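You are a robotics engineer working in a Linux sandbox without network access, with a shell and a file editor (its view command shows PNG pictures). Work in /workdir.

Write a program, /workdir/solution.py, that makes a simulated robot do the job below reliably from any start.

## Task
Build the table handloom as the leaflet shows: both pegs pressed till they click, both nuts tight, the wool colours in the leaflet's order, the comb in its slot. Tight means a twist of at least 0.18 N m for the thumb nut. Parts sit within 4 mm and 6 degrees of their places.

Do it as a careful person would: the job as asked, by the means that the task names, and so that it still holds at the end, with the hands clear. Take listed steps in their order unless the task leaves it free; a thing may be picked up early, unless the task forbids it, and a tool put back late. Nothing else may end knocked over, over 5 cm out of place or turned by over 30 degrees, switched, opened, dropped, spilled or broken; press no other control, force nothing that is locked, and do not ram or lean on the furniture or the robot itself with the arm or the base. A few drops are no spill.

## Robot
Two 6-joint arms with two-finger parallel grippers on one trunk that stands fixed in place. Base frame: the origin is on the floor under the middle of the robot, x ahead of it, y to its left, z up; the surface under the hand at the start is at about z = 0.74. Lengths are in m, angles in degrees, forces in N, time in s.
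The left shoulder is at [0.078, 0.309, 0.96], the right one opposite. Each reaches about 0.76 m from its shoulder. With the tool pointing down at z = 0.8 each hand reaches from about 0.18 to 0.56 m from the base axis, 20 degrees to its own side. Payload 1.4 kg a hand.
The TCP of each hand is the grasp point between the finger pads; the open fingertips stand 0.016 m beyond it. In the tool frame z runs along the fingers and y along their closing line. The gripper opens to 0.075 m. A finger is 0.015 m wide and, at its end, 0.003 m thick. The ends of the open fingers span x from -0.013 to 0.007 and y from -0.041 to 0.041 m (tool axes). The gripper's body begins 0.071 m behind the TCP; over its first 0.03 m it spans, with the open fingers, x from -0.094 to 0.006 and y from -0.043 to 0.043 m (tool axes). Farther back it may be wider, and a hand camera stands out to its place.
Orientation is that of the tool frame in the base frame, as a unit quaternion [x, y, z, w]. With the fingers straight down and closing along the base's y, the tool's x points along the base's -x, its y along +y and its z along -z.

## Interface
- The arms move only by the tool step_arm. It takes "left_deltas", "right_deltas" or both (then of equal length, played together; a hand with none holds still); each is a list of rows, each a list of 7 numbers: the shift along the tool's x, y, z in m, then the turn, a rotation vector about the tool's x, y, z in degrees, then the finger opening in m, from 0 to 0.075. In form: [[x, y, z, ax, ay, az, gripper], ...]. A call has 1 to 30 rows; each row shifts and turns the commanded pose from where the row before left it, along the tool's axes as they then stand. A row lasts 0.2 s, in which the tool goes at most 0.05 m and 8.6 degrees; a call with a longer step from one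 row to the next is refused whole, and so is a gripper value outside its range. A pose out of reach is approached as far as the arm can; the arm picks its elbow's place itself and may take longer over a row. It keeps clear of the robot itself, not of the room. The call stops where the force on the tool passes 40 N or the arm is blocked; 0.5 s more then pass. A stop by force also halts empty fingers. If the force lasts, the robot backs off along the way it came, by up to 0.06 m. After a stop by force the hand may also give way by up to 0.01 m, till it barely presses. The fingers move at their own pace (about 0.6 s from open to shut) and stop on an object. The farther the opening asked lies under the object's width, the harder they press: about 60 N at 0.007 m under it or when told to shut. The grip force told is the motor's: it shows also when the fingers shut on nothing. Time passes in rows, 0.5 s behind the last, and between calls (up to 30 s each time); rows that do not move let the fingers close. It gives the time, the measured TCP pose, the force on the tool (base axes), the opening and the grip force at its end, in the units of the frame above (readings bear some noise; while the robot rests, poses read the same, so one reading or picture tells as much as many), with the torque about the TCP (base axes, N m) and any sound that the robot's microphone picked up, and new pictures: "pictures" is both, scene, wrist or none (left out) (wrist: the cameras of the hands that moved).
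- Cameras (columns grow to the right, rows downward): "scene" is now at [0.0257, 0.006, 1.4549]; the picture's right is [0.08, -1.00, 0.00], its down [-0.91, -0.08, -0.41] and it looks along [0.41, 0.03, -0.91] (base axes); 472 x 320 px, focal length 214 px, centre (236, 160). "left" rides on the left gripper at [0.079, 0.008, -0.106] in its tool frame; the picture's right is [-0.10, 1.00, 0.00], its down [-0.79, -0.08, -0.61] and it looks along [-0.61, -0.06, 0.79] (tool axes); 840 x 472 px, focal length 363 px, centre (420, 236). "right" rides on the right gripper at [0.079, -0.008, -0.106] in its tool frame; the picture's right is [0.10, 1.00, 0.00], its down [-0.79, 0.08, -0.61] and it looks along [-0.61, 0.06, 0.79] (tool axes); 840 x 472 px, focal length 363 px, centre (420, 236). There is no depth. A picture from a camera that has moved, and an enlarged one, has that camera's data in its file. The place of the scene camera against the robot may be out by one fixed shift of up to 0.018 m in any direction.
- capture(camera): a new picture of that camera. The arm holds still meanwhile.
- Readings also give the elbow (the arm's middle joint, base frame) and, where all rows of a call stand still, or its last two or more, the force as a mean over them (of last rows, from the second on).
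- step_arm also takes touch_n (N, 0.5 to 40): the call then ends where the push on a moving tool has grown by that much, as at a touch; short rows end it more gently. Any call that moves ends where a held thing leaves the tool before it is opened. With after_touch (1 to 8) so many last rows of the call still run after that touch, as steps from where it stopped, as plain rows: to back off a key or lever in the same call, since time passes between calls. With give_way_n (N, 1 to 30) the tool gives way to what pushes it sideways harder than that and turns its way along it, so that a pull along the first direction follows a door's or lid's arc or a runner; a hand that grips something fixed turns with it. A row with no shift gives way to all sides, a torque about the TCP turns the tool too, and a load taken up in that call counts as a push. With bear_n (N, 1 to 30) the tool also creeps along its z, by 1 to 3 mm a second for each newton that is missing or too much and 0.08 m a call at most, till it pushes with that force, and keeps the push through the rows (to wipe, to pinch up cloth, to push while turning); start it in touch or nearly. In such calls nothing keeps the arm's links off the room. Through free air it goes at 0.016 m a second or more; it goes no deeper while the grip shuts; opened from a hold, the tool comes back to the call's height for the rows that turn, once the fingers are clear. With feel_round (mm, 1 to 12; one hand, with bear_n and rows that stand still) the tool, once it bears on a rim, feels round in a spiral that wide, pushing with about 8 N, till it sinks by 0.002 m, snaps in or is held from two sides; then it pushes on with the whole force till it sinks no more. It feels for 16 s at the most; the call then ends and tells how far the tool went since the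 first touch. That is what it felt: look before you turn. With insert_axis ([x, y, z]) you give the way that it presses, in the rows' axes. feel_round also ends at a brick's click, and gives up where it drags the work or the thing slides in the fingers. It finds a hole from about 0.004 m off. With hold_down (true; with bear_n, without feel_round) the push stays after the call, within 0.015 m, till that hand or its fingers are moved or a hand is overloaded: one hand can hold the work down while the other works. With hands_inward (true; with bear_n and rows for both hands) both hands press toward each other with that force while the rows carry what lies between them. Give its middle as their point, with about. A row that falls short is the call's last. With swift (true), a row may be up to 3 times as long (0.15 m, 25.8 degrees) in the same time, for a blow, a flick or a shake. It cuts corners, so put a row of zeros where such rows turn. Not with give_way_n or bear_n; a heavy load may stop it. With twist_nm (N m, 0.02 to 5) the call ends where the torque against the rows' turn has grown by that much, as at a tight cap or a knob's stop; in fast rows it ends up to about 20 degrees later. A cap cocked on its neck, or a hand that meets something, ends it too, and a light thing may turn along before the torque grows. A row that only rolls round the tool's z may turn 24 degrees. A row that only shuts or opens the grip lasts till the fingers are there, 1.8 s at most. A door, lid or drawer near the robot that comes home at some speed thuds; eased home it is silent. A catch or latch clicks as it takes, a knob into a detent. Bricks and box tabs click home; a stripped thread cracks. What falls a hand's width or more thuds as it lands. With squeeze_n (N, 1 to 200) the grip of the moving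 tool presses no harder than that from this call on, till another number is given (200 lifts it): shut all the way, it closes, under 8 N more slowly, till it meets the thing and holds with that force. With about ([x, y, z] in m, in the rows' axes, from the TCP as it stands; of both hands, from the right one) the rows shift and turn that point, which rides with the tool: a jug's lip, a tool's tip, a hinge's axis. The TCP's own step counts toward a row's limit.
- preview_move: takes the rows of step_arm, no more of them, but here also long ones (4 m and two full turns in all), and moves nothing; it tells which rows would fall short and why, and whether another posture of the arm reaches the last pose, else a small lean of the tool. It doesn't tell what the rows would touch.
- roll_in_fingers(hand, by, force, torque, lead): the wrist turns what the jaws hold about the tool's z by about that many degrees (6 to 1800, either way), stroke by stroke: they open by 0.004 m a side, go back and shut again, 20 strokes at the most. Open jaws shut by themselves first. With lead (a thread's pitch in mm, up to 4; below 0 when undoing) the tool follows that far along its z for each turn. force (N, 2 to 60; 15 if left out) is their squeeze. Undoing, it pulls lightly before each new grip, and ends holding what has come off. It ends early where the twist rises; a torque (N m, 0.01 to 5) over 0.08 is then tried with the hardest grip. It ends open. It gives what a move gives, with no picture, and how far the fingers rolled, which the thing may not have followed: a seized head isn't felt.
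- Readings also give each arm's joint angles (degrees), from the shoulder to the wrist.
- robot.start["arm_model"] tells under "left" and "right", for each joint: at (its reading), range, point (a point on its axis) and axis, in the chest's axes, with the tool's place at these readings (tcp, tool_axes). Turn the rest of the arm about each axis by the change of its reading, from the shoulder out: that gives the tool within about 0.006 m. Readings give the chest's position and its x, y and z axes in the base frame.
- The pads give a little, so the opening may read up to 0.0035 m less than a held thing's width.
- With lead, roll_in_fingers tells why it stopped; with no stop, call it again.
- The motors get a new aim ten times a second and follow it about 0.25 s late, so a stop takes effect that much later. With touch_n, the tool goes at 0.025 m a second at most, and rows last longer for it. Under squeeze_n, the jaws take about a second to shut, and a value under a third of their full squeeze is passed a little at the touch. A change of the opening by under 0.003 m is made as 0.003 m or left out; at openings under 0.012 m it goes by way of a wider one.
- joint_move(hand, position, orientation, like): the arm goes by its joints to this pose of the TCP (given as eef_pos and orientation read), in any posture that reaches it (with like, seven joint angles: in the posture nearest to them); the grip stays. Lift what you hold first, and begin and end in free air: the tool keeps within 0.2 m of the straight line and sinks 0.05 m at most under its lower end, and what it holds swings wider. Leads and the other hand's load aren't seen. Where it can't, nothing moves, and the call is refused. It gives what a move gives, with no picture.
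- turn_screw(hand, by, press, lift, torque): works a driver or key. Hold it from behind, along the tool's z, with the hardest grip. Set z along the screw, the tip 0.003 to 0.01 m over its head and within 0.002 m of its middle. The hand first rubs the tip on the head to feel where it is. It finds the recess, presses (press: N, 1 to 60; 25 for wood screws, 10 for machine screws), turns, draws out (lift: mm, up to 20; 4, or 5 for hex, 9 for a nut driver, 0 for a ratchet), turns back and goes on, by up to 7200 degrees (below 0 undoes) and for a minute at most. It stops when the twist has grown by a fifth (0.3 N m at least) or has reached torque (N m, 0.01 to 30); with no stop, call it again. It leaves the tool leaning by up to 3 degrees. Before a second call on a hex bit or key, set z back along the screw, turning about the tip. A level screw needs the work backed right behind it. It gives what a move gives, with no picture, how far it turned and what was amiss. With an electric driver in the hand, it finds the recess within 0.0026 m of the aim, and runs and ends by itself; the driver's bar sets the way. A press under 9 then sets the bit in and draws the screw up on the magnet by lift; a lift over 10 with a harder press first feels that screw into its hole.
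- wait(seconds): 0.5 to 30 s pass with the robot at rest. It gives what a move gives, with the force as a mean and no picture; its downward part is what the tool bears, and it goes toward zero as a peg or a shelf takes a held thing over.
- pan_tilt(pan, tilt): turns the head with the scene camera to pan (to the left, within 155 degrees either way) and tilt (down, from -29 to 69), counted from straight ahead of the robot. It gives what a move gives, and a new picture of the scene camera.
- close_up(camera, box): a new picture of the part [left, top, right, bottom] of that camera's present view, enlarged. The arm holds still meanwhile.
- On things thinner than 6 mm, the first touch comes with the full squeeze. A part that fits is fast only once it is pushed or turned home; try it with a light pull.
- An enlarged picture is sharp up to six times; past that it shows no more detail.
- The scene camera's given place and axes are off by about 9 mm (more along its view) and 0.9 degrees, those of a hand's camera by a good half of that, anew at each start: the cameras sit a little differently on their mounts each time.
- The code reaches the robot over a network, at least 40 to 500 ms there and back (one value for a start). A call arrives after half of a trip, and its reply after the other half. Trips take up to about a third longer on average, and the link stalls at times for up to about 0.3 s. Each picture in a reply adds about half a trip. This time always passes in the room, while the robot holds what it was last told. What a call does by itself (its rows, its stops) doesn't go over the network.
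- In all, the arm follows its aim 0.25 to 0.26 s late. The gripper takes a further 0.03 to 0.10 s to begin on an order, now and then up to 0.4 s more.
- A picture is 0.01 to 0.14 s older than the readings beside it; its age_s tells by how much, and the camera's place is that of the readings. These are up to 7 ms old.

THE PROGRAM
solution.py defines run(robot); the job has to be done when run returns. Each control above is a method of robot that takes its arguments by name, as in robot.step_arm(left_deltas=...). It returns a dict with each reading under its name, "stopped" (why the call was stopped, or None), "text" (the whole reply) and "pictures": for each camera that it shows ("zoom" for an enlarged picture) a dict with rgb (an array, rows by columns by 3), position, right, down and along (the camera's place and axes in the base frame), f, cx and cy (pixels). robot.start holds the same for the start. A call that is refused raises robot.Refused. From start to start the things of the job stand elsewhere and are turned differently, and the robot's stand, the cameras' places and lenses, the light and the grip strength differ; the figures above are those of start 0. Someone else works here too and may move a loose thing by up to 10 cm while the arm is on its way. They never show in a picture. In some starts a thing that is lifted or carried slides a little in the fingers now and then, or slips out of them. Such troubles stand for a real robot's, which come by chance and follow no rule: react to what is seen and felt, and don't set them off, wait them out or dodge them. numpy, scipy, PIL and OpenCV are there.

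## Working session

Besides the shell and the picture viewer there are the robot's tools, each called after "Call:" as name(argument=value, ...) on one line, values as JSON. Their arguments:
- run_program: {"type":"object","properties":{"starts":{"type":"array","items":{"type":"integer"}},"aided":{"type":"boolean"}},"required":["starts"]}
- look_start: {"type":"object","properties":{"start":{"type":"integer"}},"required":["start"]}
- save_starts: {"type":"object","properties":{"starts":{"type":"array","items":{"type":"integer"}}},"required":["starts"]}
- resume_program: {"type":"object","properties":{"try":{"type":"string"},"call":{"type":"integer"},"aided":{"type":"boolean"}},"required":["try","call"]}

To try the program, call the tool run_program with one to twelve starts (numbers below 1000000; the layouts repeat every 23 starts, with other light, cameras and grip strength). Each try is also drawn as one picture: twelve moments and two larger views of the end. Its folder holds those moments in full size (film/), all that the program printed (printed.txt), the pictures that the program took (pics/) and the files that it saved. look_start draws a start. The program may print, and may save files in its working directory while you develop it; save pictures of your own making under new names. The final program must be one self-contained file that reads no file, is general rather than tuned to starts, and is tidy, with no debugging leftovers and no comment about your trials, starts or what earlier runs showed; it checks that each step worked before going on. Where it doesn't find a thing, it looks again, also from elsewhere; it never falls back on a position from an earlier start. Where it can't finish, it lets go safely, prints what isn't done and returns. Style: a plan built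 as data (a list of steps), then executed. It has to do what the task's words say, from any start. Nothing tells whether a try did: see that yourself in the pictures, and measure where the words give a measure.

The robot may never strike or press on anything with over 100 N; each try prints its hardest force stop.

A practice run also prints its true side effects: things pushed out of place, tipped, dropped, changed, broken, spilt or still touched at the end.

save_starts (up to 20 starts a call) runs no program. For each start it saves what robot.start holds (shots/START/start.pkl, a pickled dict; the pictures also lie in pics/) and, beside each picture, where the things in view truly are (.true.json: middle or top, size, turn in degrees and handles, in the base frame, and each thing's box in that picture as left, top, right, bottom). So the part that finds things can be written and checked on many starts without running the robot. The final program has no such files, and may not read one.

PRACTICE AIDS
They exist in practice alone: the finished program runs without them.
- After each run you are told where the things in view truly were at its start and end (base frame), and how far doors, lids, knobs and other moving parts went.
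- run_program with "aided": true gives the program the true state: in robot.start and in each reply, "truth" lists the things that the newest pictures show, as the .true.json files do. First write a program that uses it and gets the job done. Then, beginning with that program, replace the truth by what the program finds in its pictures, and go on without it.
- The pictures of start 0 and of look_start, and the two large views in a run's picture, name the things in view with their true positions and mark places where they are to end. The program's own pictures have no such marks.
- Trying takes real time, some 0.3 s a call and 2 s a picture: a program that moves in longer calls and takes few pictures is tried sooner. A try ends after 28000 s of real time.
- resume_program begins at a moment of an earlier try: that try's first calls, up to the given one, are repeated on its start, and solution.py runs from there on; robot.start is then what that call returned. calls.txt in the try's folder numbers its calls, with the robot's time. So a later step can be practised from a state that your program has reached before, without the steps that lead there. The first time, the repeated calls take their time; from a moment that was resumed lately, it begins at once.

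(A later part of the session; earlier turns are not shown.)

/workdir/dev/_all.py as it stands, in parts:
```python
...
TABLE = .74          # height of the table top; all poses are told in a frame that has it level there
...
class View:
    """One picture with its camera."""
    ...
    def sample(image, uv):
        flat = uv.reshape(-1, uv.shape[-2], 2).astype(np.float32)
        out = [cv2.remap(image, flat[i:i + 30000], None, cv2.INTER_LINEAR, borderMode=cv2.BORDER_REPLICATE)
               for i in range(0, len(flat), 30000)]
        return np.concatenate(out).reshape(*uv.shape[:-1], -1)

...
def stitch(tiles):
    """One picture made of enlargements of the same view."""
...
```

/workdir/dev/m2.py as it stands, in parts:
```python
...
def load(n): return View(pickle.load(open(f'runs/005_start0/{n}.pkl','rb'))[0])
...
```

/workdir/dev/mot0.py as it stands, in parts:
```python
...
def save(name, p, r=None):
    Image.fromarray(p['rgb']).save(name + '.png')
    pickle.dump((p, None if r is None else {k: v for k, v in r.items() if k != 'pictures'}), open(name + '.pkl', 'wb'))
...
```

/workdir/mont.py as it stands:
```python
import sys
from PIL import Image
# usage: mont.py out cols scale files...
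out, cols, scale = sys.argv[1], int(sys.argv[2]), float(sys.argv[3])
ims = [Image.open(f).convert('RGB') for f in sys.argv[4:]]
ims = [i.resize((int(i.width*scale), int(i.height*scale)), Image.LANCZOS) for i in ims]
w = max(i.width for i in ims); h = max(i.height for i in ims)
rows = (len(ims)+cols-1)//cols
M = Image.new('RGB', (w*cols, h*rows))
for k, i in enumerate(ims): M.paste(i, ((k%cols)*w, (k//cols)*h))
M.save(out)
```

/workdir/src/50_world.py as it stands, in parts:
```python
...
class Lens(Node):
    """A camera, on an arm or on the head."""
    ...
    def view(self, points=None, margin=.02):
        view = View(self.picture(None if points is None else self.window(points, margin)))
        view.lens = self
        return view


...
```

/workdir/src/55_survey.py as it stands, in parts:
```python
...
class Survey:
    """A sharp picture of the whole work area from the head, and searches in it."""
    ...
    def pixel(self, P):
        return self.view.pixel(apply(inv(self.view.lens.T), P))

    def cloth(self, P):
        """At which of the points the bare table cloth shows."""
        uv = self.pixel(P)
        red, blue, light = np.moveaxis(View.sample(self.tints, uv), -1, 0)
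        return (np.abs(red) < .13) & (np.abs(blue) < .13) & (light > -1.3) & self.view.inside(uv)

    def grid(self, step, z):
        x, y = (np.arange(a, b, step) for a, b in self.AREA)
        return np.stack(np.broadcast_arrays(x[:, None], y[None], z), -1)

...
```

```bash
cd /workdir; cat src/50_world.py src/55_survey.py
```

```text
# ---------------------------------------------------------------- cameras and parts

class Lens(Node):
    """A camera, on an arm or on the head."""

    def __init__(self, robot, name, picture, arm=None):
        self.robot, self.name, self.parent, self.frame = robot, name, arm, View(picture)
        self.rel = inv(arm.read) @ self.frame.T if arm else self.frame.T
        self.root = np.kron(np.eye(2), self.rel[:3, :3]) @ (spread((3, 3.5, 6), .3) if arm else spread((12, 12, 22), .9))

    def learn(self, root, x, cov):
        super().learn(root, x, cov)
        self.root = root @ np.linalg.cholesky(cov)

    def window(self, points, margin):
        """The box of the picture round these points, or None if that is nearly all of it."""
        uv, size = self.frame.pixel(apply(inv(self.T), points)), self.frame.size
        depth = max(apply(inv(self.T), points)[:, 2].min(), .05)
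        share = max(((np.ptp(uv, axis=0) + 2 * margin * self.frame.f / depth) / size).max(), 1 / (3 if self.parent else 6))
        corner = np.clip((uv.min(0) + uv.max(0) - size * share) / 2, 0, size * (1 - share))
        return [float(v) for v in (*corner, *(corner + size * share))] if share < .8 else None

    def shows(self, view, part):
        P = apply(inv(self.T), part.points)
        return (view.inside(view.pixel(P), -20) & (P[:, 2] > .02) & (P[:, 2] < (.45 if self.parent else 2))).any()

    def picture(self, box=None):
        if box is None:
            return self.robot.capture(camera=self.name)['pictures'][self.name]
        return self.robot.close_up(camera=self.name, box=box)['pictures']['zoom']

    def view(self, points=None, margin=.02):
        view = View(self.picture(None if points is None else self.window(points, margin)))
        view.lens = self
        return view


class Part(Node):
    def __init__(self, kind, colour=None, shape=None):
        self.kind, self.colour, self.shape, self.fitted = kind, colour or kind, shape or SHAPES[kind], False
        self.name = f'{colour} {kind}' if colour else kind

    def put(self, parent, T, mm, degrees, pivot=None):
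        """Notes that the part is at T, on this parent; the spreads count along the parent's axes."""
        self.parent, self.rel = parent, T if parent is None else inv(parent.T) @ T
        self.root = spread(mm, degrees, self.rel[:3, 3] - (self.rel[:3, 3] if pivot is None else pivot))

    def lay(self, T, mm=2., degrees=1.5):
        self.put(None, T, (mm, mm, mm / 2), (.2, .2, degrees), apply(T, self.shape.middle))

    @property
    def carrier(self):
        first = self.line()[0]
        return first if isinstance(first, Arm) else None

    @property
    def middle(self):
        return apply(self.T, self.shape.middle)

    @property
    def points(self):
        return apply(self.T, self.shape.skin)


class Match:
    """Parts fitted to views, together with all that they and the cameras ride on."""

    def __init__(self, pairs, screens=None, reaches=None):
        self.pairs = pairs
        self.nodes = list(dict.fromkeys(n for view, part in self.pairs for n in view.lens.line() + part.line()))
        self.roots = [node.doubt() for node in self.nodes]
        self.ends = np.cumsum([0] + [root.shape[1] for root in self.roots])
        self.rels, self.screens = [node.rel for node in self.nodes], screens
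        self.x, self.cov, self.quality = np.zeros(self.ends[-1]), np.eye(self.ends[-1]), []
        if self.pairs:
            sights = [(view, part.shape, part.carrier) for view, part in self.pairs]
            self.fit = Fit(sights, self.place, self.ends[-1], screens and self.blockers)
            self.x, self.cov, self.quality = self.fit.refine(self.x, reaches) if reaches else self.fit.solve()

    def poses(self, x):
        out = {None: np.eye(4)}
        for node, rel, root, a, b in zip(self.nodes, self.rels, self.roots, self.ends, self.ends[1:]):
            out[node] = out[node.parent] @ (nudge(rel, root @ x[a:b]) if x[a:b].any() else rel)
        return out

    def place(self, x):
        poses = self.poses(x)
        back = {view.lens: inv(poses[view.lens]) for view, _ in self.pairs}
        return [back[view.lens] @ poses[part] for view, part in self.pairs]

    def blockers(self, x):
        poses, lists = self.poses(x), {}
        for lens in {view.lens for view, _ in self.pairs}:
            back = inv(poses[lens])
            lists[lens] = [(node, (shape, back @ (poses[node] if node in poses else node.T) @ T, margin))
                           for node, shape, T, margin in self.screens(lens)]
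        return [[entry for node, entry in lists[view.lens] if node is not part] for view, part in self.pairs]

    def share(self, part, lens=None):
        """The number of the part's edge points that should show, and the share of them that do."""
        found = [q for (view, p), q in zip(self.pairs, self.quality) if p is part and lens in (None, view.lens)]
        count = sum(n for n, _ in found)
        return count, sum(n * share for n, share in found) / max(count, 1)

    def sees(self, part, lens=None):
        count, share = self.share(part, lens)
        return count >= 20 and share > .5

    def accept(self):
        for node, root, a, b in zip(self.nodes, self.roots, self.ends, self.ends[1:]):
            node.learn(root, self.x[a:b], self.cov[a:b, a:b])
        return self


# ---------------------------------------------------------------- finding parts

SAME = np.eye(4)
# For each kind: a point inside it that shows its colour, and the ways it may lie, the usual one first
# (its turn, and after how many degrees of yaw it looks the same again).
RESTS = {
    'base': ((0, 0, DECK), [(SAME, 360)]),
    'upright': ((0, 0, .085), [(turn('x', 90), 360), (turn('x', -90), 360), (turn('y', 90), 360)]),
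    'rail': ((0, 0, .007), [(SAME, 180), (turn('y', 90), 360)]),
    'beam': ((0, 0, 0), [(SAME, 180)]),
    'heddle': ((0, 0, 0), [(SAME, 180)]),
    'comb': ((0, 0, .06), [(turn('y', 90), 360)]),
    'nut': ((0, 0, .009), [(SAME, 0), (turn('x', 180), 0), (turn('x', 90), 360)]),
    'peg': ((0, 0, .015), [(SAME, 0), (turn('x', 90), 360)]),
    'bobbin': ((0, 0, .012), [(SAME, 0), (turn('x', 90), 180)]),
}
# Redness, blueness and brightness against the table cloth's (logarithms), in the light and in the shade.
WOOD, WALNUT = [(.32, -.19, .1), (.40, -.34, -.65)], [(.2, .11, .15), (.40, -.06, -.6)]
TINTS = {
    'base': WALNUT, 'rail': WALNUT, 'comb': WALNUT, 'upright': WOOD, 'beam': WOOD, 'peg': WOOD,
    'heddle': [(.7, .08, -.6), (1.1, .05, -1.3)], 'nut': [(.35, -.62, -.1), (.5, -.95, -.6)],
    'red': [(.8, .05, -.8), (1.3, .04, -1.9)], 'blue': [(-.03, .55, -.7), (-.05, .85, -1.7)],
    'cream': [(.19, -.05, .3), (.23, -.1, -.5)], 'green': [(-.3, -.25, -.3), (-.47, -.4, -1.2)],
    'yellow': [(.33, -.65, .1), (.4, -.92, -.7)], 'black': [(.12, .08, -1.), (.3, .08, -2.5)],
}
PAINTED = {'comb': (.04, .085), 'bobbin': (0, .018)}   # the heights between which a part shows its colour


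def off_colour(tint, name):
    """How far tints lie from the range that this part shows."""
    weight = np.float32([1, 1, .12])
    a, b = np.float32(TINTS[name]) * weight
    along = np.clip((tint * weight - a) @ (b - a) / ((b - a) @ (b - a)), 0, 1)
    return np.linalg.norm(tint * weight - a - along[..., None] * (b - a), axis=-1) / (1 + norm(a[:2]) + 4 * max(0, -b[2] - .15))


class Survey:
    """A sharp picture of the whole work area from the head, and searches in it."""

    AREA = (.24, .78), (-.66, .72)

    def __init__(self, lens, picture=None):
        self.view = View(picture or stitch([lens.picture(box) for box in self.tiles(lens)]))
        self.view.lens = lens
        image = cv2.GaussianBlur(self.view.rgb.astype(np.float32), (0, 0), 1.2) + 2
        green = (image[..., 1] > image[..., 0] * 1.05) & (image[..., 1] > image[..., 2])
        image = np.log(image / np.median(image[green], 0).astype(np.float32))
        self.tints = np.dstack([image[..., 0] - image[..., 1], image[..., 2] - image[..., 1], image[..., 1]])

    def tiles(self, lens):
        frame = lens.frame
        uv = frame.pixel(apply(inv(lens.T), corners(*self.AREA, (TABLE,))))
        low, high = np.maximum(uv.min(0), 0), np.minimum(uv.max(0), frame.size)
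        size = frame.size * frame.f / 720
        xs, ys = (np.linspace(a, b - s, int(np.ceil((b - a) / (s - 2)))) for a, b, s in zip(low, high, size))
        return [[float(v) for v in (x, y, x + size[0], y + size[1])] for y in ys for x in xs]

    def pixel(self, P):
        return self.view.pixel(apply(inv(self.view.lens.T), P))

    def cloth(self, P):
        """At which of the points the bare table cloth shows."""
        uv = self.pixel(P)
        red, blue, light = np.moveaxis(View.sample(self.tints, uv), -1, 0)
        return (np.abs(red) < .13) & (np.abs(blue) < .13) & (light > -1.3) & self.view.inside(uv)

    def grid(self, step, z):
        x, y = (np.arange(a, b, step) for a, b in self.AREA)
        return np.stack(np.broadcast_arrays(x[:, None], y[None], z), -1)

    def spots(self, part, paint, step, height, others, deck):
        """Places on the table and trays, or on a deck, where the part's colour shows at that height."""
        layer = self.grid(step, TABLE + (DECK if deck else 0))
        if not deck and part.kind != 'base':
            layer[cv2.blur(self.cloth(layer).astype(np.float32), (int(.06 / step),) * 2) < .4] += UP * TRAY
        uv = self.pixel(layer + UP * height)
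        fits = (View.sample(paint, uv)[..., 0] > .3) & self.view.inside(uv)
        found = layer[cv2.dilate(fits.astype(np.uint8), np.ones((3, 3))) > 0]
        if deck:
            found = found[(np.abs(apply(inv(deck.T), found)[:, :2]) < (.08, .135)).all(1)]
        for other in others:
            back = inv(other.T)
            found = found[~other.shape.hides(apply(back, found + UP * (height + .001)), (back @ self.view.lens.T)[:3, 3], 0)]
        return found

    def candidates(self, part, paint, rest, period, spots, count):
        """Poses at which the shape's edges and colour suit the picture best."""
        view, back, shape = self.view, inv(self.view.lens.T), part.shape
        low, high = PAINTED.get(part.kind, (-1, 1))
        flesh = np.random.default_rng(0).uniform(shape.skin.min(0), shape.skin.max(0), (600, 3))
        flesh = flesh[(shape.distance(flesh) < -.002) & (flesh[:, 2] > low) & (flesh[:, 2] < high)][:30]
        yaws = np.arange(0, period, min(12, np.degrees(.008 / shape.radius))) if period else [0]
        cells, found = np.floor(spots[:, :2] / .15) @ (1, 100), []
        for cell in np.unique(cells):
            here = spots[cells == cell]
            C = apply(back, here).astype(np.float32)[:, None]
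            for yaw in yaws:
                R = turn('z', yaw) @ rest
                seen = pose(back[:3, :3]) @ R
                colour = View.sample(paint, view.pixel(C + apply(seen, flesh).astype(np.float32))).mean((1, 2))
                good = np.flatnonzero(colour > .25)
                if len(good):
                    P, D, W = shape.outline(apply(inv(shift(*here.mean(0)) @ R), view.lens.T[:3, 3]))
                    chosen = np.linspace(0, len(P) - 1, min(len(P), 90)).astype(int)
                    P, D, W = apply(seen, P[chosen]), D[chosen] @ seen[:3, :3].T, W[chosen]
                    normal = image_normals(C.mean(0) + P, D)
                    score = view.edge_scores(view.pixel(C[good] + P), normal, 1.8) @ W / W.sum() + .5 * colour[good]
                    found += [(score[i], here[good[i]], R) for i in np.argsort(-score)[:6]]
        kept = []
        for score, spot, R in sorted(found, key=lambda f: -f[0]):
            if len(kept) < count and all(norm(spot - s) > .009 or norm(R - Q) > .5 for _, s, Q in kept):
                kept.append((score, spot, R))
        return [(score, shift(*spot) @ R) for score, spot, R in kept]

    def find(self, part, others, screens=None):
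        """Looks for the part among others whose places are known, and tells whether it was found."""
        core, rests = RESTS[part.kind]
        paint = np.exp(-(off_colour(self.tints, part.colour) / .055) ** 2).astype(np.float32)
        best = .6, None, None
        decks = [None] + [other for other in others if other.kind == 'base']
        for nth, (deck, (R, period)) in enumerate(itertools.product(decks, rests)):
            x, y, z = apply(R, core)
            floor = apply(R, part.shape.skin)[:, 2].min()
            spots = self.spots(part, paint, .003 if period else .002, z - floor, others, deck)
            for score, T in self.candidates(part, paint, shift(-x, -y, -floor) @ R, period, spots, 6):
                trial = Part(part.kind)
                trial.put(None, T, (20, 20, 1.5), (.4, .4, 4), apply(T, core))
                match = Match([(self.view, trial)], screens, (12, 9, 6, 4, 2, 2) if part.kind == 'base' else (6, 4, 3, 2))
                count, share = match.share(trial)
                T, merit = match.poses(match.x)[trial], share + .5 * (score - .8) - .1 * (nth > 0)
                if count > 25 and merit > best[0] and all(clearance(part.shape, T, o.shape, o.T) > -.004 for o in others):
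                    best = merit, match, T
            if best[0] > .75:
                break
        self.merit, match, T = best
        if match:
            match.accept()
            part.lay(T)
        return bool(match)
```

```bash
cd /workdir; cat src/60_bench.py; cat dev/hooks.py dev/build.py dev/p3.py dev/lib.py dev/draw.py
```

```text
# ---------------------------------------------------------------- the bench

class Obstacles:
    """What an arm has to keep clear of."""

    def __init__(self, entries):
        self.entries = entries
        self.middles = np.array([apply(T, shape.middle) for shape, T in entries])
        self.radii = np.array([shape.radius for shape, _ in entries])

    def clearance(self, bodies, enough=.03, least=-1.):
        """How far the bodies are from all of them, told only between the least and what is enough."""
        room = enough
        for shape, T in bodies:
            apart = np.linalg.norm(self.middles - apply(T, shape.middle), axis=1) - self.radii - shape.radius
            for i in np.flatnonzero(apart < room):
                room = min(room, clearance(shape, T, *self.entries[i]))
                if room < least:
                    return room
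        return room


class Bench:
    """The robot with its picture of the work: it looks, and it moves the hands clear of things."""

    TRUNK = Shape().box((-.2, .12), (-.14, .14), (.5, 1.6), False)
    LEAFLET = Shape().box((.73, .9), (-.25, .3), (TABLE, 1.1), False)

    def __init__(self, robot, kit):
        self.robot, self.rng = robot, np.random.default_rng(0)
        self.arms = [Arm(robot, side) for side in ('left', 'right')]
        self.parts = [Part(*entry) for entry in kit]
        self.base = self.parts[0]
        self.head = self.survey = None

    def other(self, arm):
        return self.arms[arm is self.arms[0]]

    @property
    def known(self):
        return [part for part in self.parts if part.rel is not None]

    # Looking

    def screens(self, lens):
        """What may stand between a camera and a part."""
        out = [(part, part.shape, SAME, .0005 if part.fitted else .001) for part in self.known]
        for arm in self.arms:
            own = lens.parent is arm
            out.append((arm, arm.gripper(camera=not own), SAME, .0008 if own else .003))
            if not own:
                out += [(arm, shape, inv(arm.T) @ T, 0) for shape, T in arm.limbs(arm.T)]
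        return out

    def match(self, views, parts=None):
        pairs = [(view, part) for view in views for part in parts or self.known if view.lens.shows(view, part)]
        return Match(pairs, self.screens)

    def look(self, views, *wanted):
        """Fits what the views show. If the wanted parts are among it, the fit is taken over and returned."""
        match = self.match(views)
        if all(match.sees(part) for part in wanted):
            return match.accept()
        return None

    def take_stock(self, sought):
        """With the hands out of the way, finds these parts anew on the table."""
        for arm in self.arms:
            self.travel(arm, arm.home)
        first = self.head is None
        if first:
            self.head = Lens(self.robot, 'scene', self.robot.pan_tilt(pan=0, tilt=58)['pictures']['scene'])
        self.survey = Survey(self.head)
        for part in sought:
            part.parent = part.rel = None
        for part in sought:
            self.survey.find(part, self.known, self.screens)
        if first and self.known:
            self.head.root = spread(5, .4)
            for part in self.known:
                part.put(None, part.T, (20, 20, .5), (.3, .3, 2), part.middle)
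            Match([(self.survey.view, part) for part in self.known], None, (6, 4, 3, 2, 2, 2)).accept()
            for part in self.known:
                part.lay(part.T)
            self.head.root = Node.root

    def know_hand(self, arm):
        """Finds where the hand's camera sits from how it sees the fingers, then how far the hand is off its readings."""
        own = [part.middle for part in self.known if part.middle[1] * arm.sign > self.base.middle[1] * arm.sign + .15]
        y = np.mean(own, 0)[1] if own else .3 * arm.sign
        self.travel(arm, hand_pose(0, 10, (.4, y, .88)))
        pairs = []
        for opening in (.02, .075):
            arm.grip(opening)
            fingers = Part('fingers', shape=finger_outline(arm.width))
            fingers.put(arm, arm.T, 0, 0)
            pairs.append((arm.lens.view(), fingers))
        Match(pairs).accept()
        arm.lens.root = Node.root
        self.look([pairs[1][0]])
        x, y, _ = self.base.middle
        self.travel(arm, hand_pose(-25 * arm.sign, 25, (min(x - .1, .46), y + .07 * arm.sign, .87)))
        self.look([arm.lens.view()], self.base)

    # Moving about

    def obstacles(self, arm, *spared):
        other = self.other(arm)
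        entries = [(part.shape, part.T) for part in self.known if part not in spared and part.carrier is not arm]
        entries += [(self.TRUNK, SAME), (self.LEAFLET, SAME)]
        if other not in spared:
            entries += [(other.gripper(), other.T)] + other.limbs(other.T)
        return Obstacles(entries)

    def room(self, arm, T, obstacles, least=-1.):
        """How much room the arm, with what it holds, has at T on its way."""
        bodies = [(arm.gripper(), T)] + ([(arm.held.shape, T @ arm.held.rel)] if arm.held else [])
        height = min(apply(U, shape.skin)[:, 2].min() for shape, U in bodies) - TABLE - .03
        return min(height, obstacles.clearance(bodies + arm.limbs(T)[1:], least=least))

    def route(self, arm, goal):
        """Poses on a free way to the goal, by the joints."""
        obstacles, kin = self.obstacles(arm), arm.kin
        ends = np.array([arm.T, goal])
        q0, q1 = kin.angles(np.array([arm.read, arm.reading_for(goal)]))
        if np.isnan(q0 + q1).any():
            return [goal]
        offsets = np.array([gap(kin.chain(q)[0], T) for q, T in zip((q0, q1), ends)])
        rooms = np.array([self.room(arm, T, obstacles) for T in ends])
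        weights = np.array([3, 3, 2.5, 1.3, 1.3, .8])

        def walk(stations):
            q = np.vstack([np.linspace(a, b, int(norm((b - a) * weights) / .13) + 2)[1:] for a, b in zip(stations, stations[1:])])
            return [nudge(kin.chain(a)[0], offsets[0] + (offsets[1] - offsets[0]) * (i + 1) / len(q)) for i, a in enumerate(q)]

        def slack(path):
            least = 1.
            for i in self.rng.permutation(len(path) - 1):
                away = np.linalg.norm(ends[:, :3, 3] - path[i][:3, 3], axis=1)
                needed = min(.022, *(rooms - .002 + .15 * away))
                least = min(least, self.room(arm, path[i], obstacles, needed) - needed)
                if least < 0:
                    break
            return least

        ways = [[q0, q1]]
        for _ in range(150):
            share = self.rng.choice([0, .3, .5, .7, 1], 2 if self.rng.random() < .6 else 1, False)
            vias = np.array([nudge(kin.chain(q0 + (q1 - q0) * s)[0], np.r_[self.rng.normal((-.03, .01 * arm.sign, .05), .045), 0, 0, 0])
                             for s in np.sort(share)])
            if np.isfinite(kin.strain(vias)).all():
                ways.append([q0, *kin.angles(vias), q1])
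        for stations in sorted(ways, key=lambda w: np.linalg.norm(np.diff(w, axis=0) * weights, axis=1).sum()):
            path = walk(stations)
            if slack(path) >= 0:
                return path
        return None

    def travel(self, arm, goal):
        if norm(gap(arm.T, goal) * (1, 1, 1, .2, .2, .2)) < .01:
            return
        path, other = self.route(arm, goal), self.other(arm)
        if path is None and not other.held and norm(gap(other.T, other.home)[:3]) > .05:
            other.follow(self.route(other, other.home) or [other.T])
            path = self.route(arm, goal)
        if path is None:
            raise Trouble(f'the {arm.side} hand has no free way')
        self.check(arm, arm.follow(path))

    @staticmethod
    def check(arm, reply):
        """Makes sure that a move ran to its end and that the hand still holds what it held."""
        if arm.held and arm.width < arm.grasped - .004:
            raise Slipped(f'the {arm.held.name} has slipped out')
        if reply['stopped']:
            raise Trouble(f'the {arm.side} arm was stopped: {reply["stopped"]}')



# ================================================================ development hooks
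import pickle, base64, zlib, time, os, sys, traceback
np.set_printoptions(precision=1,suppress=True,linewidth=200)
MM=np.array([1e3,1e3,1e3,57.3,57.3,57.3])
class Counter:
    def __init__(s,robot,n=0): s.r,s.n,s.start,s.Refused=robot,n,robot.start,robot.Refused; s.truth={}
    def __getattr__(s,k):
        if k.startswith('__'): raise AttributeError(k)
        f=getattr(s.r,k)
        def call(*a,**kw):
            if k!='preview_move': s.n+=1
            try: r=f(*a,**kw)
            except s.Refused as e:
                log('REFUSED',k,str(e)[:300]); raise
            opts={a:b for a,b in kw.items() if 'deltas' not in a and a!='box'}
            if k in('step_arm','roll_in_fingers') and (opts or r['stopped']) or 'sound' in r['text'] or 'heard' in r['text']:
                log('  call',s.n,k,opts,'|',' / '.join(l for l in r['text'].split('\n') if not l.startswith(('left_','right_','chest','head pan','pictures','clock')))[:400])
            s.last=r
            return r
        return call
ROBOT=None; LOG=None; T00=time.time()
def log(*a):
    global LOG
    if LOG is None: LOG=open('log.txt','w')
    print('[%d]'%(ROBOT.n if ROBOT else 0),*a,file=LOG,flush=True)
class Pk(pickle.Pickler):
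    def persistent_id(s,o):
        if isinstance(o,Counter): return 'robot'
        if isinstance(o,Shape):
            for k,v in SHAPES.items():
                if v is o: return 'shape:'+k
        if isinstance(o,type) and globals().get(o.__name__) is o: return 'class:'+o.__name__
class Unpk(pickle.Unpickler):
    def persistent_load(s,i): return ROBOT if i=='robot' else SHAPES[i[6:]] if i.startswith('shape:') else globals()[i[6:]]
def checkpoint(bench,tag):
    for a in bench.arms: a.shapes={}
    for l in [a.lens for a in bench.arms]+[bench.head]:
        if l: l.frame.rgb=None; l.frame.cache={}
    sv=bench.survey; bench.survey=None
    with open('ck_%03d_%s.pkl'%(ROBOT.n,tag),'wb') as f: Pk(f).dump((ROBOT.n,bench))
    bench.survey=sv
    log('=== checkpoint',tag,'real %.0fs cpu %.0fs'%(time.time()-T00,time.process_time()))
def restore(robot):
    global ROBOT
    ROBOT=Counter(robot)
    if not CHECKPOINT: return None
    import io
    ROBOT.n,bench=Unpk(io.BytesIO(zlib.decompress(base64.b64decode(CHECKPOINT)))).load()
    return bench
_look=Bench.look
def look(self,views,*wanted):
    before={n:n.rel for n in self.arms+self.known}
    m=self.match(views); ok=all(m.sees(p) for p in wanted)
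    name='%03d'%ROBOT.n
    if m.pairs:
        overlay(m,'o%s.jpg'%name)
        if SAVE_VIEWS:
            pickle.dump([dict(rgb=v.rgb,f=v.f,c=v.c,lens=v.lens.name) for v in views],open('v%s.pkl'%name,'wb')); checkpoint(self,'look')
    if ok: m.accept()
    log('look',name,[v.lens.name for v in views],'OK' if ok else 'FAILED','|',' '.join('%s:%s=%d/%.2f'%(v.lens.name[0],p.name.split()[0],*q) for (v,p),q in zip(m.pairs,m.quality) if q[0]>=15))
    if ok: log('     ',' '.join('%s%s'%(getattr(n,'side',None) or n.name.split()[0],gap(T,n.rel)*MM) for n,T in before.items() if n in m.nodes and (n in wanted or n in self.arms or n.carrier or n is self.base)))
    return m if ok else None
Bench.look=look
SAVE_VIEWS=False
"""usage: build.py [checkpoint.pkl] [extra dev files...]  -> solution.py"""
import glob,sys,base64,zlib
src=''.join(open(f).read() for f in sorted(glob.glob('/workdir/src/*.py')))
args=sys.argv[1:]
if args:
    ck=[a for a in args if a.endswith('.pkl')]
    src+='\nCHECKPOINT=%r\n'%(base64.b64encode(zlib.compress(open(ck[0],'rb').read())).decode() if ck else '')
    for f in ['/workdir/dev/draw.py','/workdir/dev/hooks.py']+[a for a in args if a.endswith('.py')]: src+='\n'+open(f).read()
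open('/workdir/solution.py','w').write(src.rstrip()+'\n')
compile(src,'solution.py','exec')
KIT=[('base',),('heddle',)]+[('bobbin',c) for c in 'red blue green yellow black cream'.split()]+[(k,) for k in 'beam beam rail upright upright comb nut nut peg peg'.split()]
_acc=Match.accept
def acc(m):
    if m.pairs and m.pairs[0][1].kind=='fingers':
        l=m.pairs[0][0].lens; T=l.rel; overlay(m,'f%03d.jpg'%ROBOT.n); _acc(m); log('fingers',m.quality,gap(T,l.rel)*MM); return m
    return _acc(m)
Match.accept=acc
def run(robot):
    restore(robot)
    b=Bench(ROBOT,KIT)
    b.take_stock(b.parts)
    log([p.name for p in b.parts if p.rel is None]); checkpoint(b,'stock')
    for a in b.arms: b.know_hand(a); b.travel(a,a.home)
    checkpoint(b,'hands')
    for a,kinds in zip(b.arms,(('nut','upright','comb','rail'),('peg','bobbin','beam','heddle'))):
        for k in kinds:
            p=[p for p in b.known if p.kind==k][0]
            x,y,z=p.middle
            b.travel(a,hand_pose(0,0,(x,y,z+.06)) if x<.45 else hand_pose(0,30,(x-.03,y,z+.055)))
            b.look([a.lens.view()],p)
        b.travel(a,a.home)
SAVE_VIEWS=True
import glob, pickle, sys, time, os
_src=''.join(open(f).read() for f in sorted(glob.glob('/workdir/src/*.py')))
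exec(compile(_src,'/workdir/dev/_all.py','exec')); open('/workdir/dev/_all.py','w').write(_src)
np.set_printoptions(precision=2,suppress=True,linewidth=170)
class Fake:
    def __init__(s,n): s.start=pickle.load(open(f'/workdir/shots/{n}/start.pkl','rb'))
def overlay(m, path=None, scale=1., x=None):
    """draws a Match (before or after accept) on its views"""
    from PIL import Image
    views=list(dict.fromkeys(v for v,_ in m.pairs)); ims={}
    if not views: return
    for v in views:
        ims[v]=cv2.resize(v.rgb,None,fx=scale,fy=scale,interpolation=cv2.INTER_CUBIC).copy()
    x=m.x if x is None else x
    edges=m.fit.edges(x)
    for (v,p),(uv,normal,_) in zip(m.pairs,m.fit.project(x,edges)):
        if len(uv)<3: continue
        d,s=v.find_edges(uv,normal,2)
        for q,ok in zip(uv,(np.abs(d)<1.2)&(s>.015)):
            c=tuple(int(round(((a+.5)*scale-.5)*8)) for a in q)
            cv2.circle(ims[v],c,7,(0,255,0) if ok else (255,0,255),-1,cv2.LINE_AA,3)
    ims=list(ims.values())
    out=np.zeros((max(i.shape[0] for i in ims),sum(i.shape[1] for i in ims),3),np.uint8); k=0
    for i in ims: out[:i.shape[0],k:k+i.shape[1]]=i; k+=i.shape[1]
    if path: Image.fromarray(out).save(path,quality=88)
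    return out
```

View /workdir/start0/pics/000_scene.png

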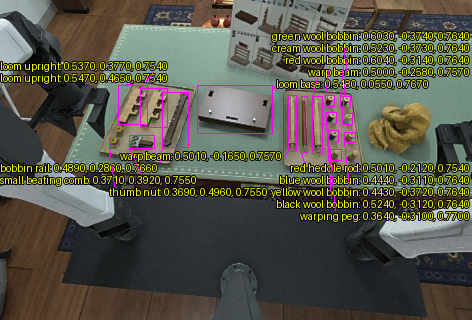

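```bash
cd /workdir; ls runs/012_start8 runs/012_start8/pics | head -120 | tr '\n' ' '; cat runs/012_start8/log.txt | cut -c1-330 | tail -50; ls v pics | head -60 | tr '\n' ' '; cat dev/truth.py
```

```text
runs/012_start8: calls.txt ck_010_stock.pkl ck_015_look.pkl ck_017_look.pkl ck_024_look.pkl ck_026_look.pkl ck_028_hands.pkl ck_030_look.pkl ck_032_look.pkl ck_034_look.pkl ck_036_look.pkl ck_039_look.pkl ck_041_look.pkl ck_043_look.pkl ck_045_look.pkl f015.jpg f024.jpg film film.png log.txt o015.jpg o017.jpg o024.jpg o026.jpg o030.jpg o032.jpg o034.jpg o036.jpg o039.jpg o041.jpg o043.jpg o045.jpg pics printed.txt solution.py v015.pkl v017.pkl v024.pkl v026.pkl v030.pkl v032.pkl v034.pkl v036.pkl v039.pkl v041.pkl v043.pkl v045.pkl  runs/012_start8/pics: 000_left.json 000_left.png 000_right.json 000_right.png 000_scene.json 000_scene.png 005_scene.json 005_scene.png 006_zoom.json 006_zoom.png 007_zoom.json 007_zoom.png 008_zoom.json 008_zoom.png 009_zoom.json 009_zoom.png 010_zoom.json 010_zoom.png 011_zoom.json 011_zoom.png 015_left.json 015_left.png 017_left.json 017_left.png 020_left.json 020_left.png 027_right.json 027_right.png 029_right.json 029_right.png 032_right.json 032_right.png 038_left.json 038_left.png 040_left.json 040_left.png 043_left.json 043_left.png 045_left.json 045_left.png 050_right.json 050_right.png 052_right.json 052_right.png 055_right.json 055_right.png 057_right.json 057_right.png [10] []
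[10] === checkpoint stock real 37s cpu 19s
[15] fingers [(114, 0.6578947368421053), (114, 0.956140350877193)] [-7.7 -3.1  3.2 -0.1  0.1  0.6]
[15] === checkpoint look real 46s cpu 20s
[15] look 015 ['left'] OK | l:base=251/0.90 l:rail=288/0.97 l:upright=328/0.66 l:upright=305/0.99 l:comb=103/0.68 l:nut=83/0.96
[15]       left[17.3  1.8  2.1  1.9 -1.3 -3.3] base[-0.2 -0.1 -0.2  0.  -0.  -0.2]
[17] === checkpoint look real 49s cpu 20s
[17] look 017 ['left'] OK | l:base=351/0.93 l:heddle=98/0.99 l:blue=116/0.93 l:yellow=103/0.79 l:black=116/0.90 l:beam=139/0.82 l:beam=156/0.96 l:rail=198/0.97
[17]       left[ 1.3  0.3  0.8  0.7 -0.   0.4] base[ 0.4 -0.4  0.1  0.1 -0.   0.2]
[24] fingers [(114, 0.6228070175438597), (114, 0.9649122807017544)] [-4.  -4.3  0.6 -0.1 -0.1 -0.4]
[24] === checkpoint look real 57s cpu 21s
[24] look 024 ['right'] OK | r:base=167/0.62 r:heddle=147/0.84 r:red=190/0.91 r:blue=186/0.95 r:green=190/0.93 r:yellow=168/0.77 r:black=187/0.94 r:cream=169/0.88 r:beam=213/0.93 r:beam=186/0.88 r:peg=65/0.98 r:peg=84/0.43
[24]       right[13.8 -3.6  0.7 -0.3 -1.2  0.2] base[ 0.5 -0.   0.3  0.   0.  -1.7]
[26] === checkpoint look real 60s cpu 22s
[26] look 026 ['right'] OK | r:base=298/0.89 r:heddle=45/0.98 r:beam=66/1.00 r:rail=361/0.91 r:upright=307/0.79 r:upright=336/0.90
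[26]       right[ 2.  -1.1 -3.2 -1.   0.3  0.3] base[-0.6 -0.4 -0.2 -0.  -0.   1.5]
[28] === checkpoint hands real 64s cpu 22s
[30] === checkpoint look real 67s cpu 22s
[30] look 030 ['left'] OK | l:base=85/0.82 l:rail=246/0.93 l:upright=234/0.66 l:upright=45/1.00 l:comb=195/0.65 l:nut=83/0.99 l:nut=51/0.98
[30]       left[ 0.7 -0.  -2.7 -0.4 -0.1 -0.5] base[ 0.3  0.1 -0.1  0.   0.  -0.1] nut[ 0.4  0.1  0.2 -0.  -0.   0. ]
[32] === checkpoint look real 68s cpu 22s
[32] look 032 ['left'] OK | l:base=26/0.92 l:rail=247/0.89 l:upright=255/0.68 l:upright=268/0.98
[32]       left[-0.7 -1.  -0.7  0.1  0.1 -0.1] base[ 0.1  0.2  0.1  0.  -0.   0.4] upright[ 0.1  0.   0.1 -0.   0.1 -0. ]
[34] === checkpoint look real 70s cpu 23s
[34] look 034 ['left'] OK | l:base=165/0.87 l:rail=124/0.91 l:upright=52/0.63 l:upright=206/0.95 l:comb=197/0.57 l:nut=84/0.99 l:nut=84/0.99
[34]       left[-0.3  0.4  0.9  0.  -0.3  0.1] base[-0.2  0.4 -0.3 -0.   0.  -0.2] comb[-1.   0.  -0.1 -0.  -0.   0.9]
[36] === checkpoint look real 72s cpu 23s
[36] look 036 ['left'] OK | l:base=228/0.91 l:rail=318/0.96 l:upright=269/0.70 l:upright=298/0.95
[36]       left[-0.   0.6 -0.   0.   0.1 -0.1] base[-0.3  0.6  0.1  0.  -0.  -0.2] rail[ 0.5 -0.  -0.1 -0.   0.1 -0.2]
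[39] === checkpoint look real 77s cpu 24s
[39] look 039 ['right'] OK | r:base=88/0.84 r:heddle=91/0.93 r:blue=187/0.97 r:yellow=130/0.88 r:black=114/0.98 r:cream=84/0.92 r:beam=129/0.92 r:beam=117/0.92 r:peg=82/0.98 r:peg=75/0.52
[39]       right[ 0.6  0.1  0.4  0.3 -0.2 -0. ] base[-0.1 -0.9 -0.3  0.  -0.   0.6] peg[-0.2  0.  -0.   0.  -0.   0. ]
[41] === checkpoint look real 79s cpu 24s
[41] look 041 ['right'] OK | r:base=25/1.00 r:heddle=65/0.91 r:red=186/0.87 r:green=159/0.89 r:black=45/1.00 r:cream=70/0.89 r:beam=80/0.99 r:beam=51/0.98
[41]       right[-0.2 -1.1 -1.6  0.   0.1 -0. ] base[0.6 0.3 0.1 0.  0.  0.3] red[-0.7  0.6 -0.2 -0.  -0.   0. ]
[43] === checkpoint look real 82s cpu 25s
[43] look 043 ['right'] OK | r:base=178/0.92 r:heddle=144/0.93 r:red=192/0.97 r:blue=185/0.86 r:yellow=188/0.87 r:black=123/0.92 r:cream=188/0.87 r:beam=129/0.98 r:beam=94/0.83
[43]       right[ 0.3 -0.1  0.4 -0.1  0.1 -0. ] base[-0.5 -0.7 -0.1  0.  -0.  -0.4] beam[-0.7  0.2  0.2 -0.   0.  -0.1]
[45] === checkpoint look real 83s cpu 25s
[45] look 045 ['right'] OK | r:base=142/0.87 r:heddle=131/0.98 r:blue=187/0.88 r:green=93/0.98 r:yellow=88/0.75 r:black=188/0.95 r:cream=191/0.86 r:beam=143/0.99 r:beam=124/0.97
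[45]       right[ 0.5  0.   0.7 -0.1  0.   0.1] base[ 0.1 -0.4  0.3 -0.   0.  -0.1] heddle[-0.2  0.1  0.1  0.   0.  -0.1]
pics:  v: a.png b.png m0.png m1.png m10.png m11.png m2.png m3.png m4.png m5.png m6.png m7.png m8.png m9.png o0.png o1.png o10.png o11.png o2.png o3.png o4.png o4_0.png o4_1.png o5.png o6.png o7.png o8.png o8_0.png o8_1.png o9.png o_l0.png o_l0z.png o_l1.png o_l1z.png o_l2.png o_l2z.png o_l3z.png o_l4z.png o_l5.png o_l5z.png o_la.png o_lb.png o_lc.png o_r0.png o_r0z.png o_r1z.png o_r2.png o_r2z.png o_ra.png o_s1.png o_s2.png o_s3.png o_s4.png o_s5.png o_s6.png o_s7.png def true_poses(truth):
    """truth list -> [(name, kind, T)] for things as they lie at the start"""
    out=[]
    yaw_tray=[t['yaw'] for t in truth if t['name']=='bobbin rail'][0]
    for t in truth:
        n=t['name']; c=np.array(t['centre'])
        kind={'loom base':'base','warp beam':'beam','red heddle rod':'heddle','loom upright':'upright','bobbin rail':'rail','small beating comb':'comb','warping peg':'peg','thumb nut':'nut'}.get(n,'bobbin' if 'bobbin' in n else None)
        if kind is None: continue
        R={'base':turn('z',t['yaw']+90),'upright':turn('z',yaw_tray+90)@turn('x',90),'comb':turn('z',t['yaw']+90)@turn('y',90)}.get(kind,turn('z',t['yaw']+90) if kind in('beam','heddle','rail') else np.eye(4))
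        out.append((n,kind,shift(c[0],c[1],TABLE+(0 if kind=='base' else TRAY))@lying(SHAPES[kind],R)))
    return out
def lying(shape, R):
    middle = apply(R, shape.middle)
    return shift(-middle[0], -middle[1], -apply(R, shape.skin)[:, 2].min()) @ R
```

```bash
cd /workdir; python mont.py v/a.png 1 1 runs/012_start8/o032.jpg runs/012_start8/o039.jpg
```

```text
(no output)
```

View /workdir/v/a.png

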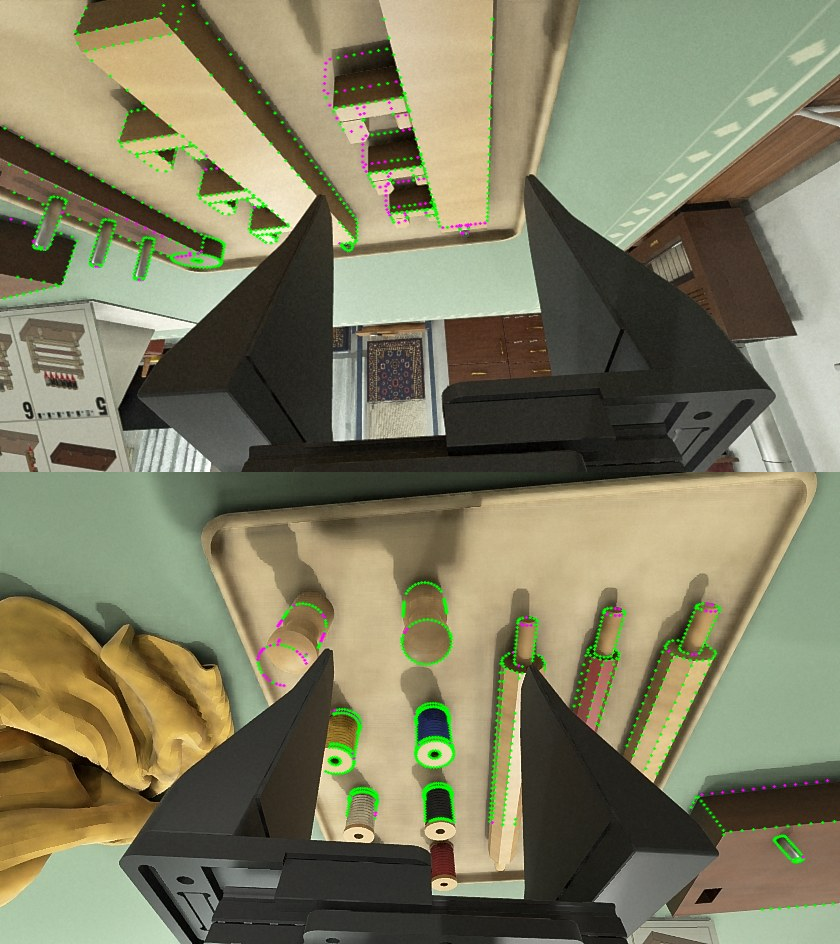

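```bash
cd /workdir; cat dev/tsurvey.py | head -30; cat > dev/top.py <<'E'
exec(open('/workdir/dev/lib.py').read())
from PIL import Image
ims=[]
for n in range(12):
    d=pickle.load(open(f'runs/009_start{n}/survey.pkl','rb'))
    if n==0: print(type(d), d.keys() if hasattr(d,'keys') else [type(x) for x in d])
E
python dev/top.py
```

```text
exec(open('/workdir/dev/lib.py').read()); exec(open('/workdir/dev/truth.py').read()); exec(open('/workdir/dev/draw.py').read())
for n in map(int,sys.argv[1:]):
    d=pickle.load(open(f'runs/009_start{n}/survey.pkl','rb'))
    lens=Lens(None,'scene',d['full'])
    S=Survey(lens,stitch(d['tiles']))
    t=time.time(); known=[]; mer=[]
    tr=true_poses(d['truth'])
    for p in [Part('base'),Part('heddle')]+[Part('bobbin',c) for c in 'red blue green yellow black cream'.split()]+[Part(k) for k in 'beam beam rail upright upright comb nut nut peg peg'.split()]:
        if S.find(p,known): known.append(p)
        mer.append(S.merit)
    lens.root=spread(5,.4)
    for p in known: p.put(None,p.T,(20,20,.5),(.3,.3,2),p.middle)
    m=Match([(S.view,p) for p in known],None,(6,4,3,2,2,2)).accept()
    overlay(m,f'v/o{n}.png',1.)
    print(n,'%.1fs'%(time.time()-t),len(known),np.array(mer))
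    err=[]
    for name,kind,T in tr:
        q=apply(T,SHAPES[kind].middle)
        c=[p for p in known if p.kind==kind and (kind!='bobbin' or p.colour in name)]
        if c: err.append(np.r_[(min(c,key=lambda p:norm(p.middle-q)).middle-q)*1e3,q])
    err=np.array(err); A=np.c_[np.ones(len(err)),err[:,3:5]]; res=err[:,:3]-A@np.linalg.lstsq(A,err[:,:3],rcond=None)[0]
    print('   mean',err[:,:3].mean(0),'max dev',np.abs(err-err.mean(0)).max(0)[:3],'res',np.abs(res).max(0), 'tilt %.1f'%max(angle(p.T[:3,2],UP) for p in known if p.kind in('nut','peg','bobbin','rail')))
<class 'dict'> dict_keys(['full', 'truth', 'tiles', 'start'])
```

```bash
cd /workdir; cat > dev/top.py <<'E'
exec(open('/workdir/dev/lib.py').read())
from PIL import Image
ims=[]
for n in range(12):
    d=pickle.load(open(f'runs/009_start{n}/survey.pkl','rb'))
    lens=Lens(None,'scene',d['full']); S=Survey(lens,stitch(d['tiles']))
    g=S.grid(.003,TABLE)
    im=View.sample(S.view.rgb,S.pixel(g)); c=S.cloth(g)
    im[~c]=im[~c]*.7+np.array([70,0,0])
    im[::33,:]=im[::33,:]*.5
    ims.append(im[::-1,::-1])
Image.fromarray(np.vstack([np.hstack(ims[i:i+3]) for i in range(0,12,3)])).save('v/a.png')
E
python dev/top.py
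```

```text
(no output)
```

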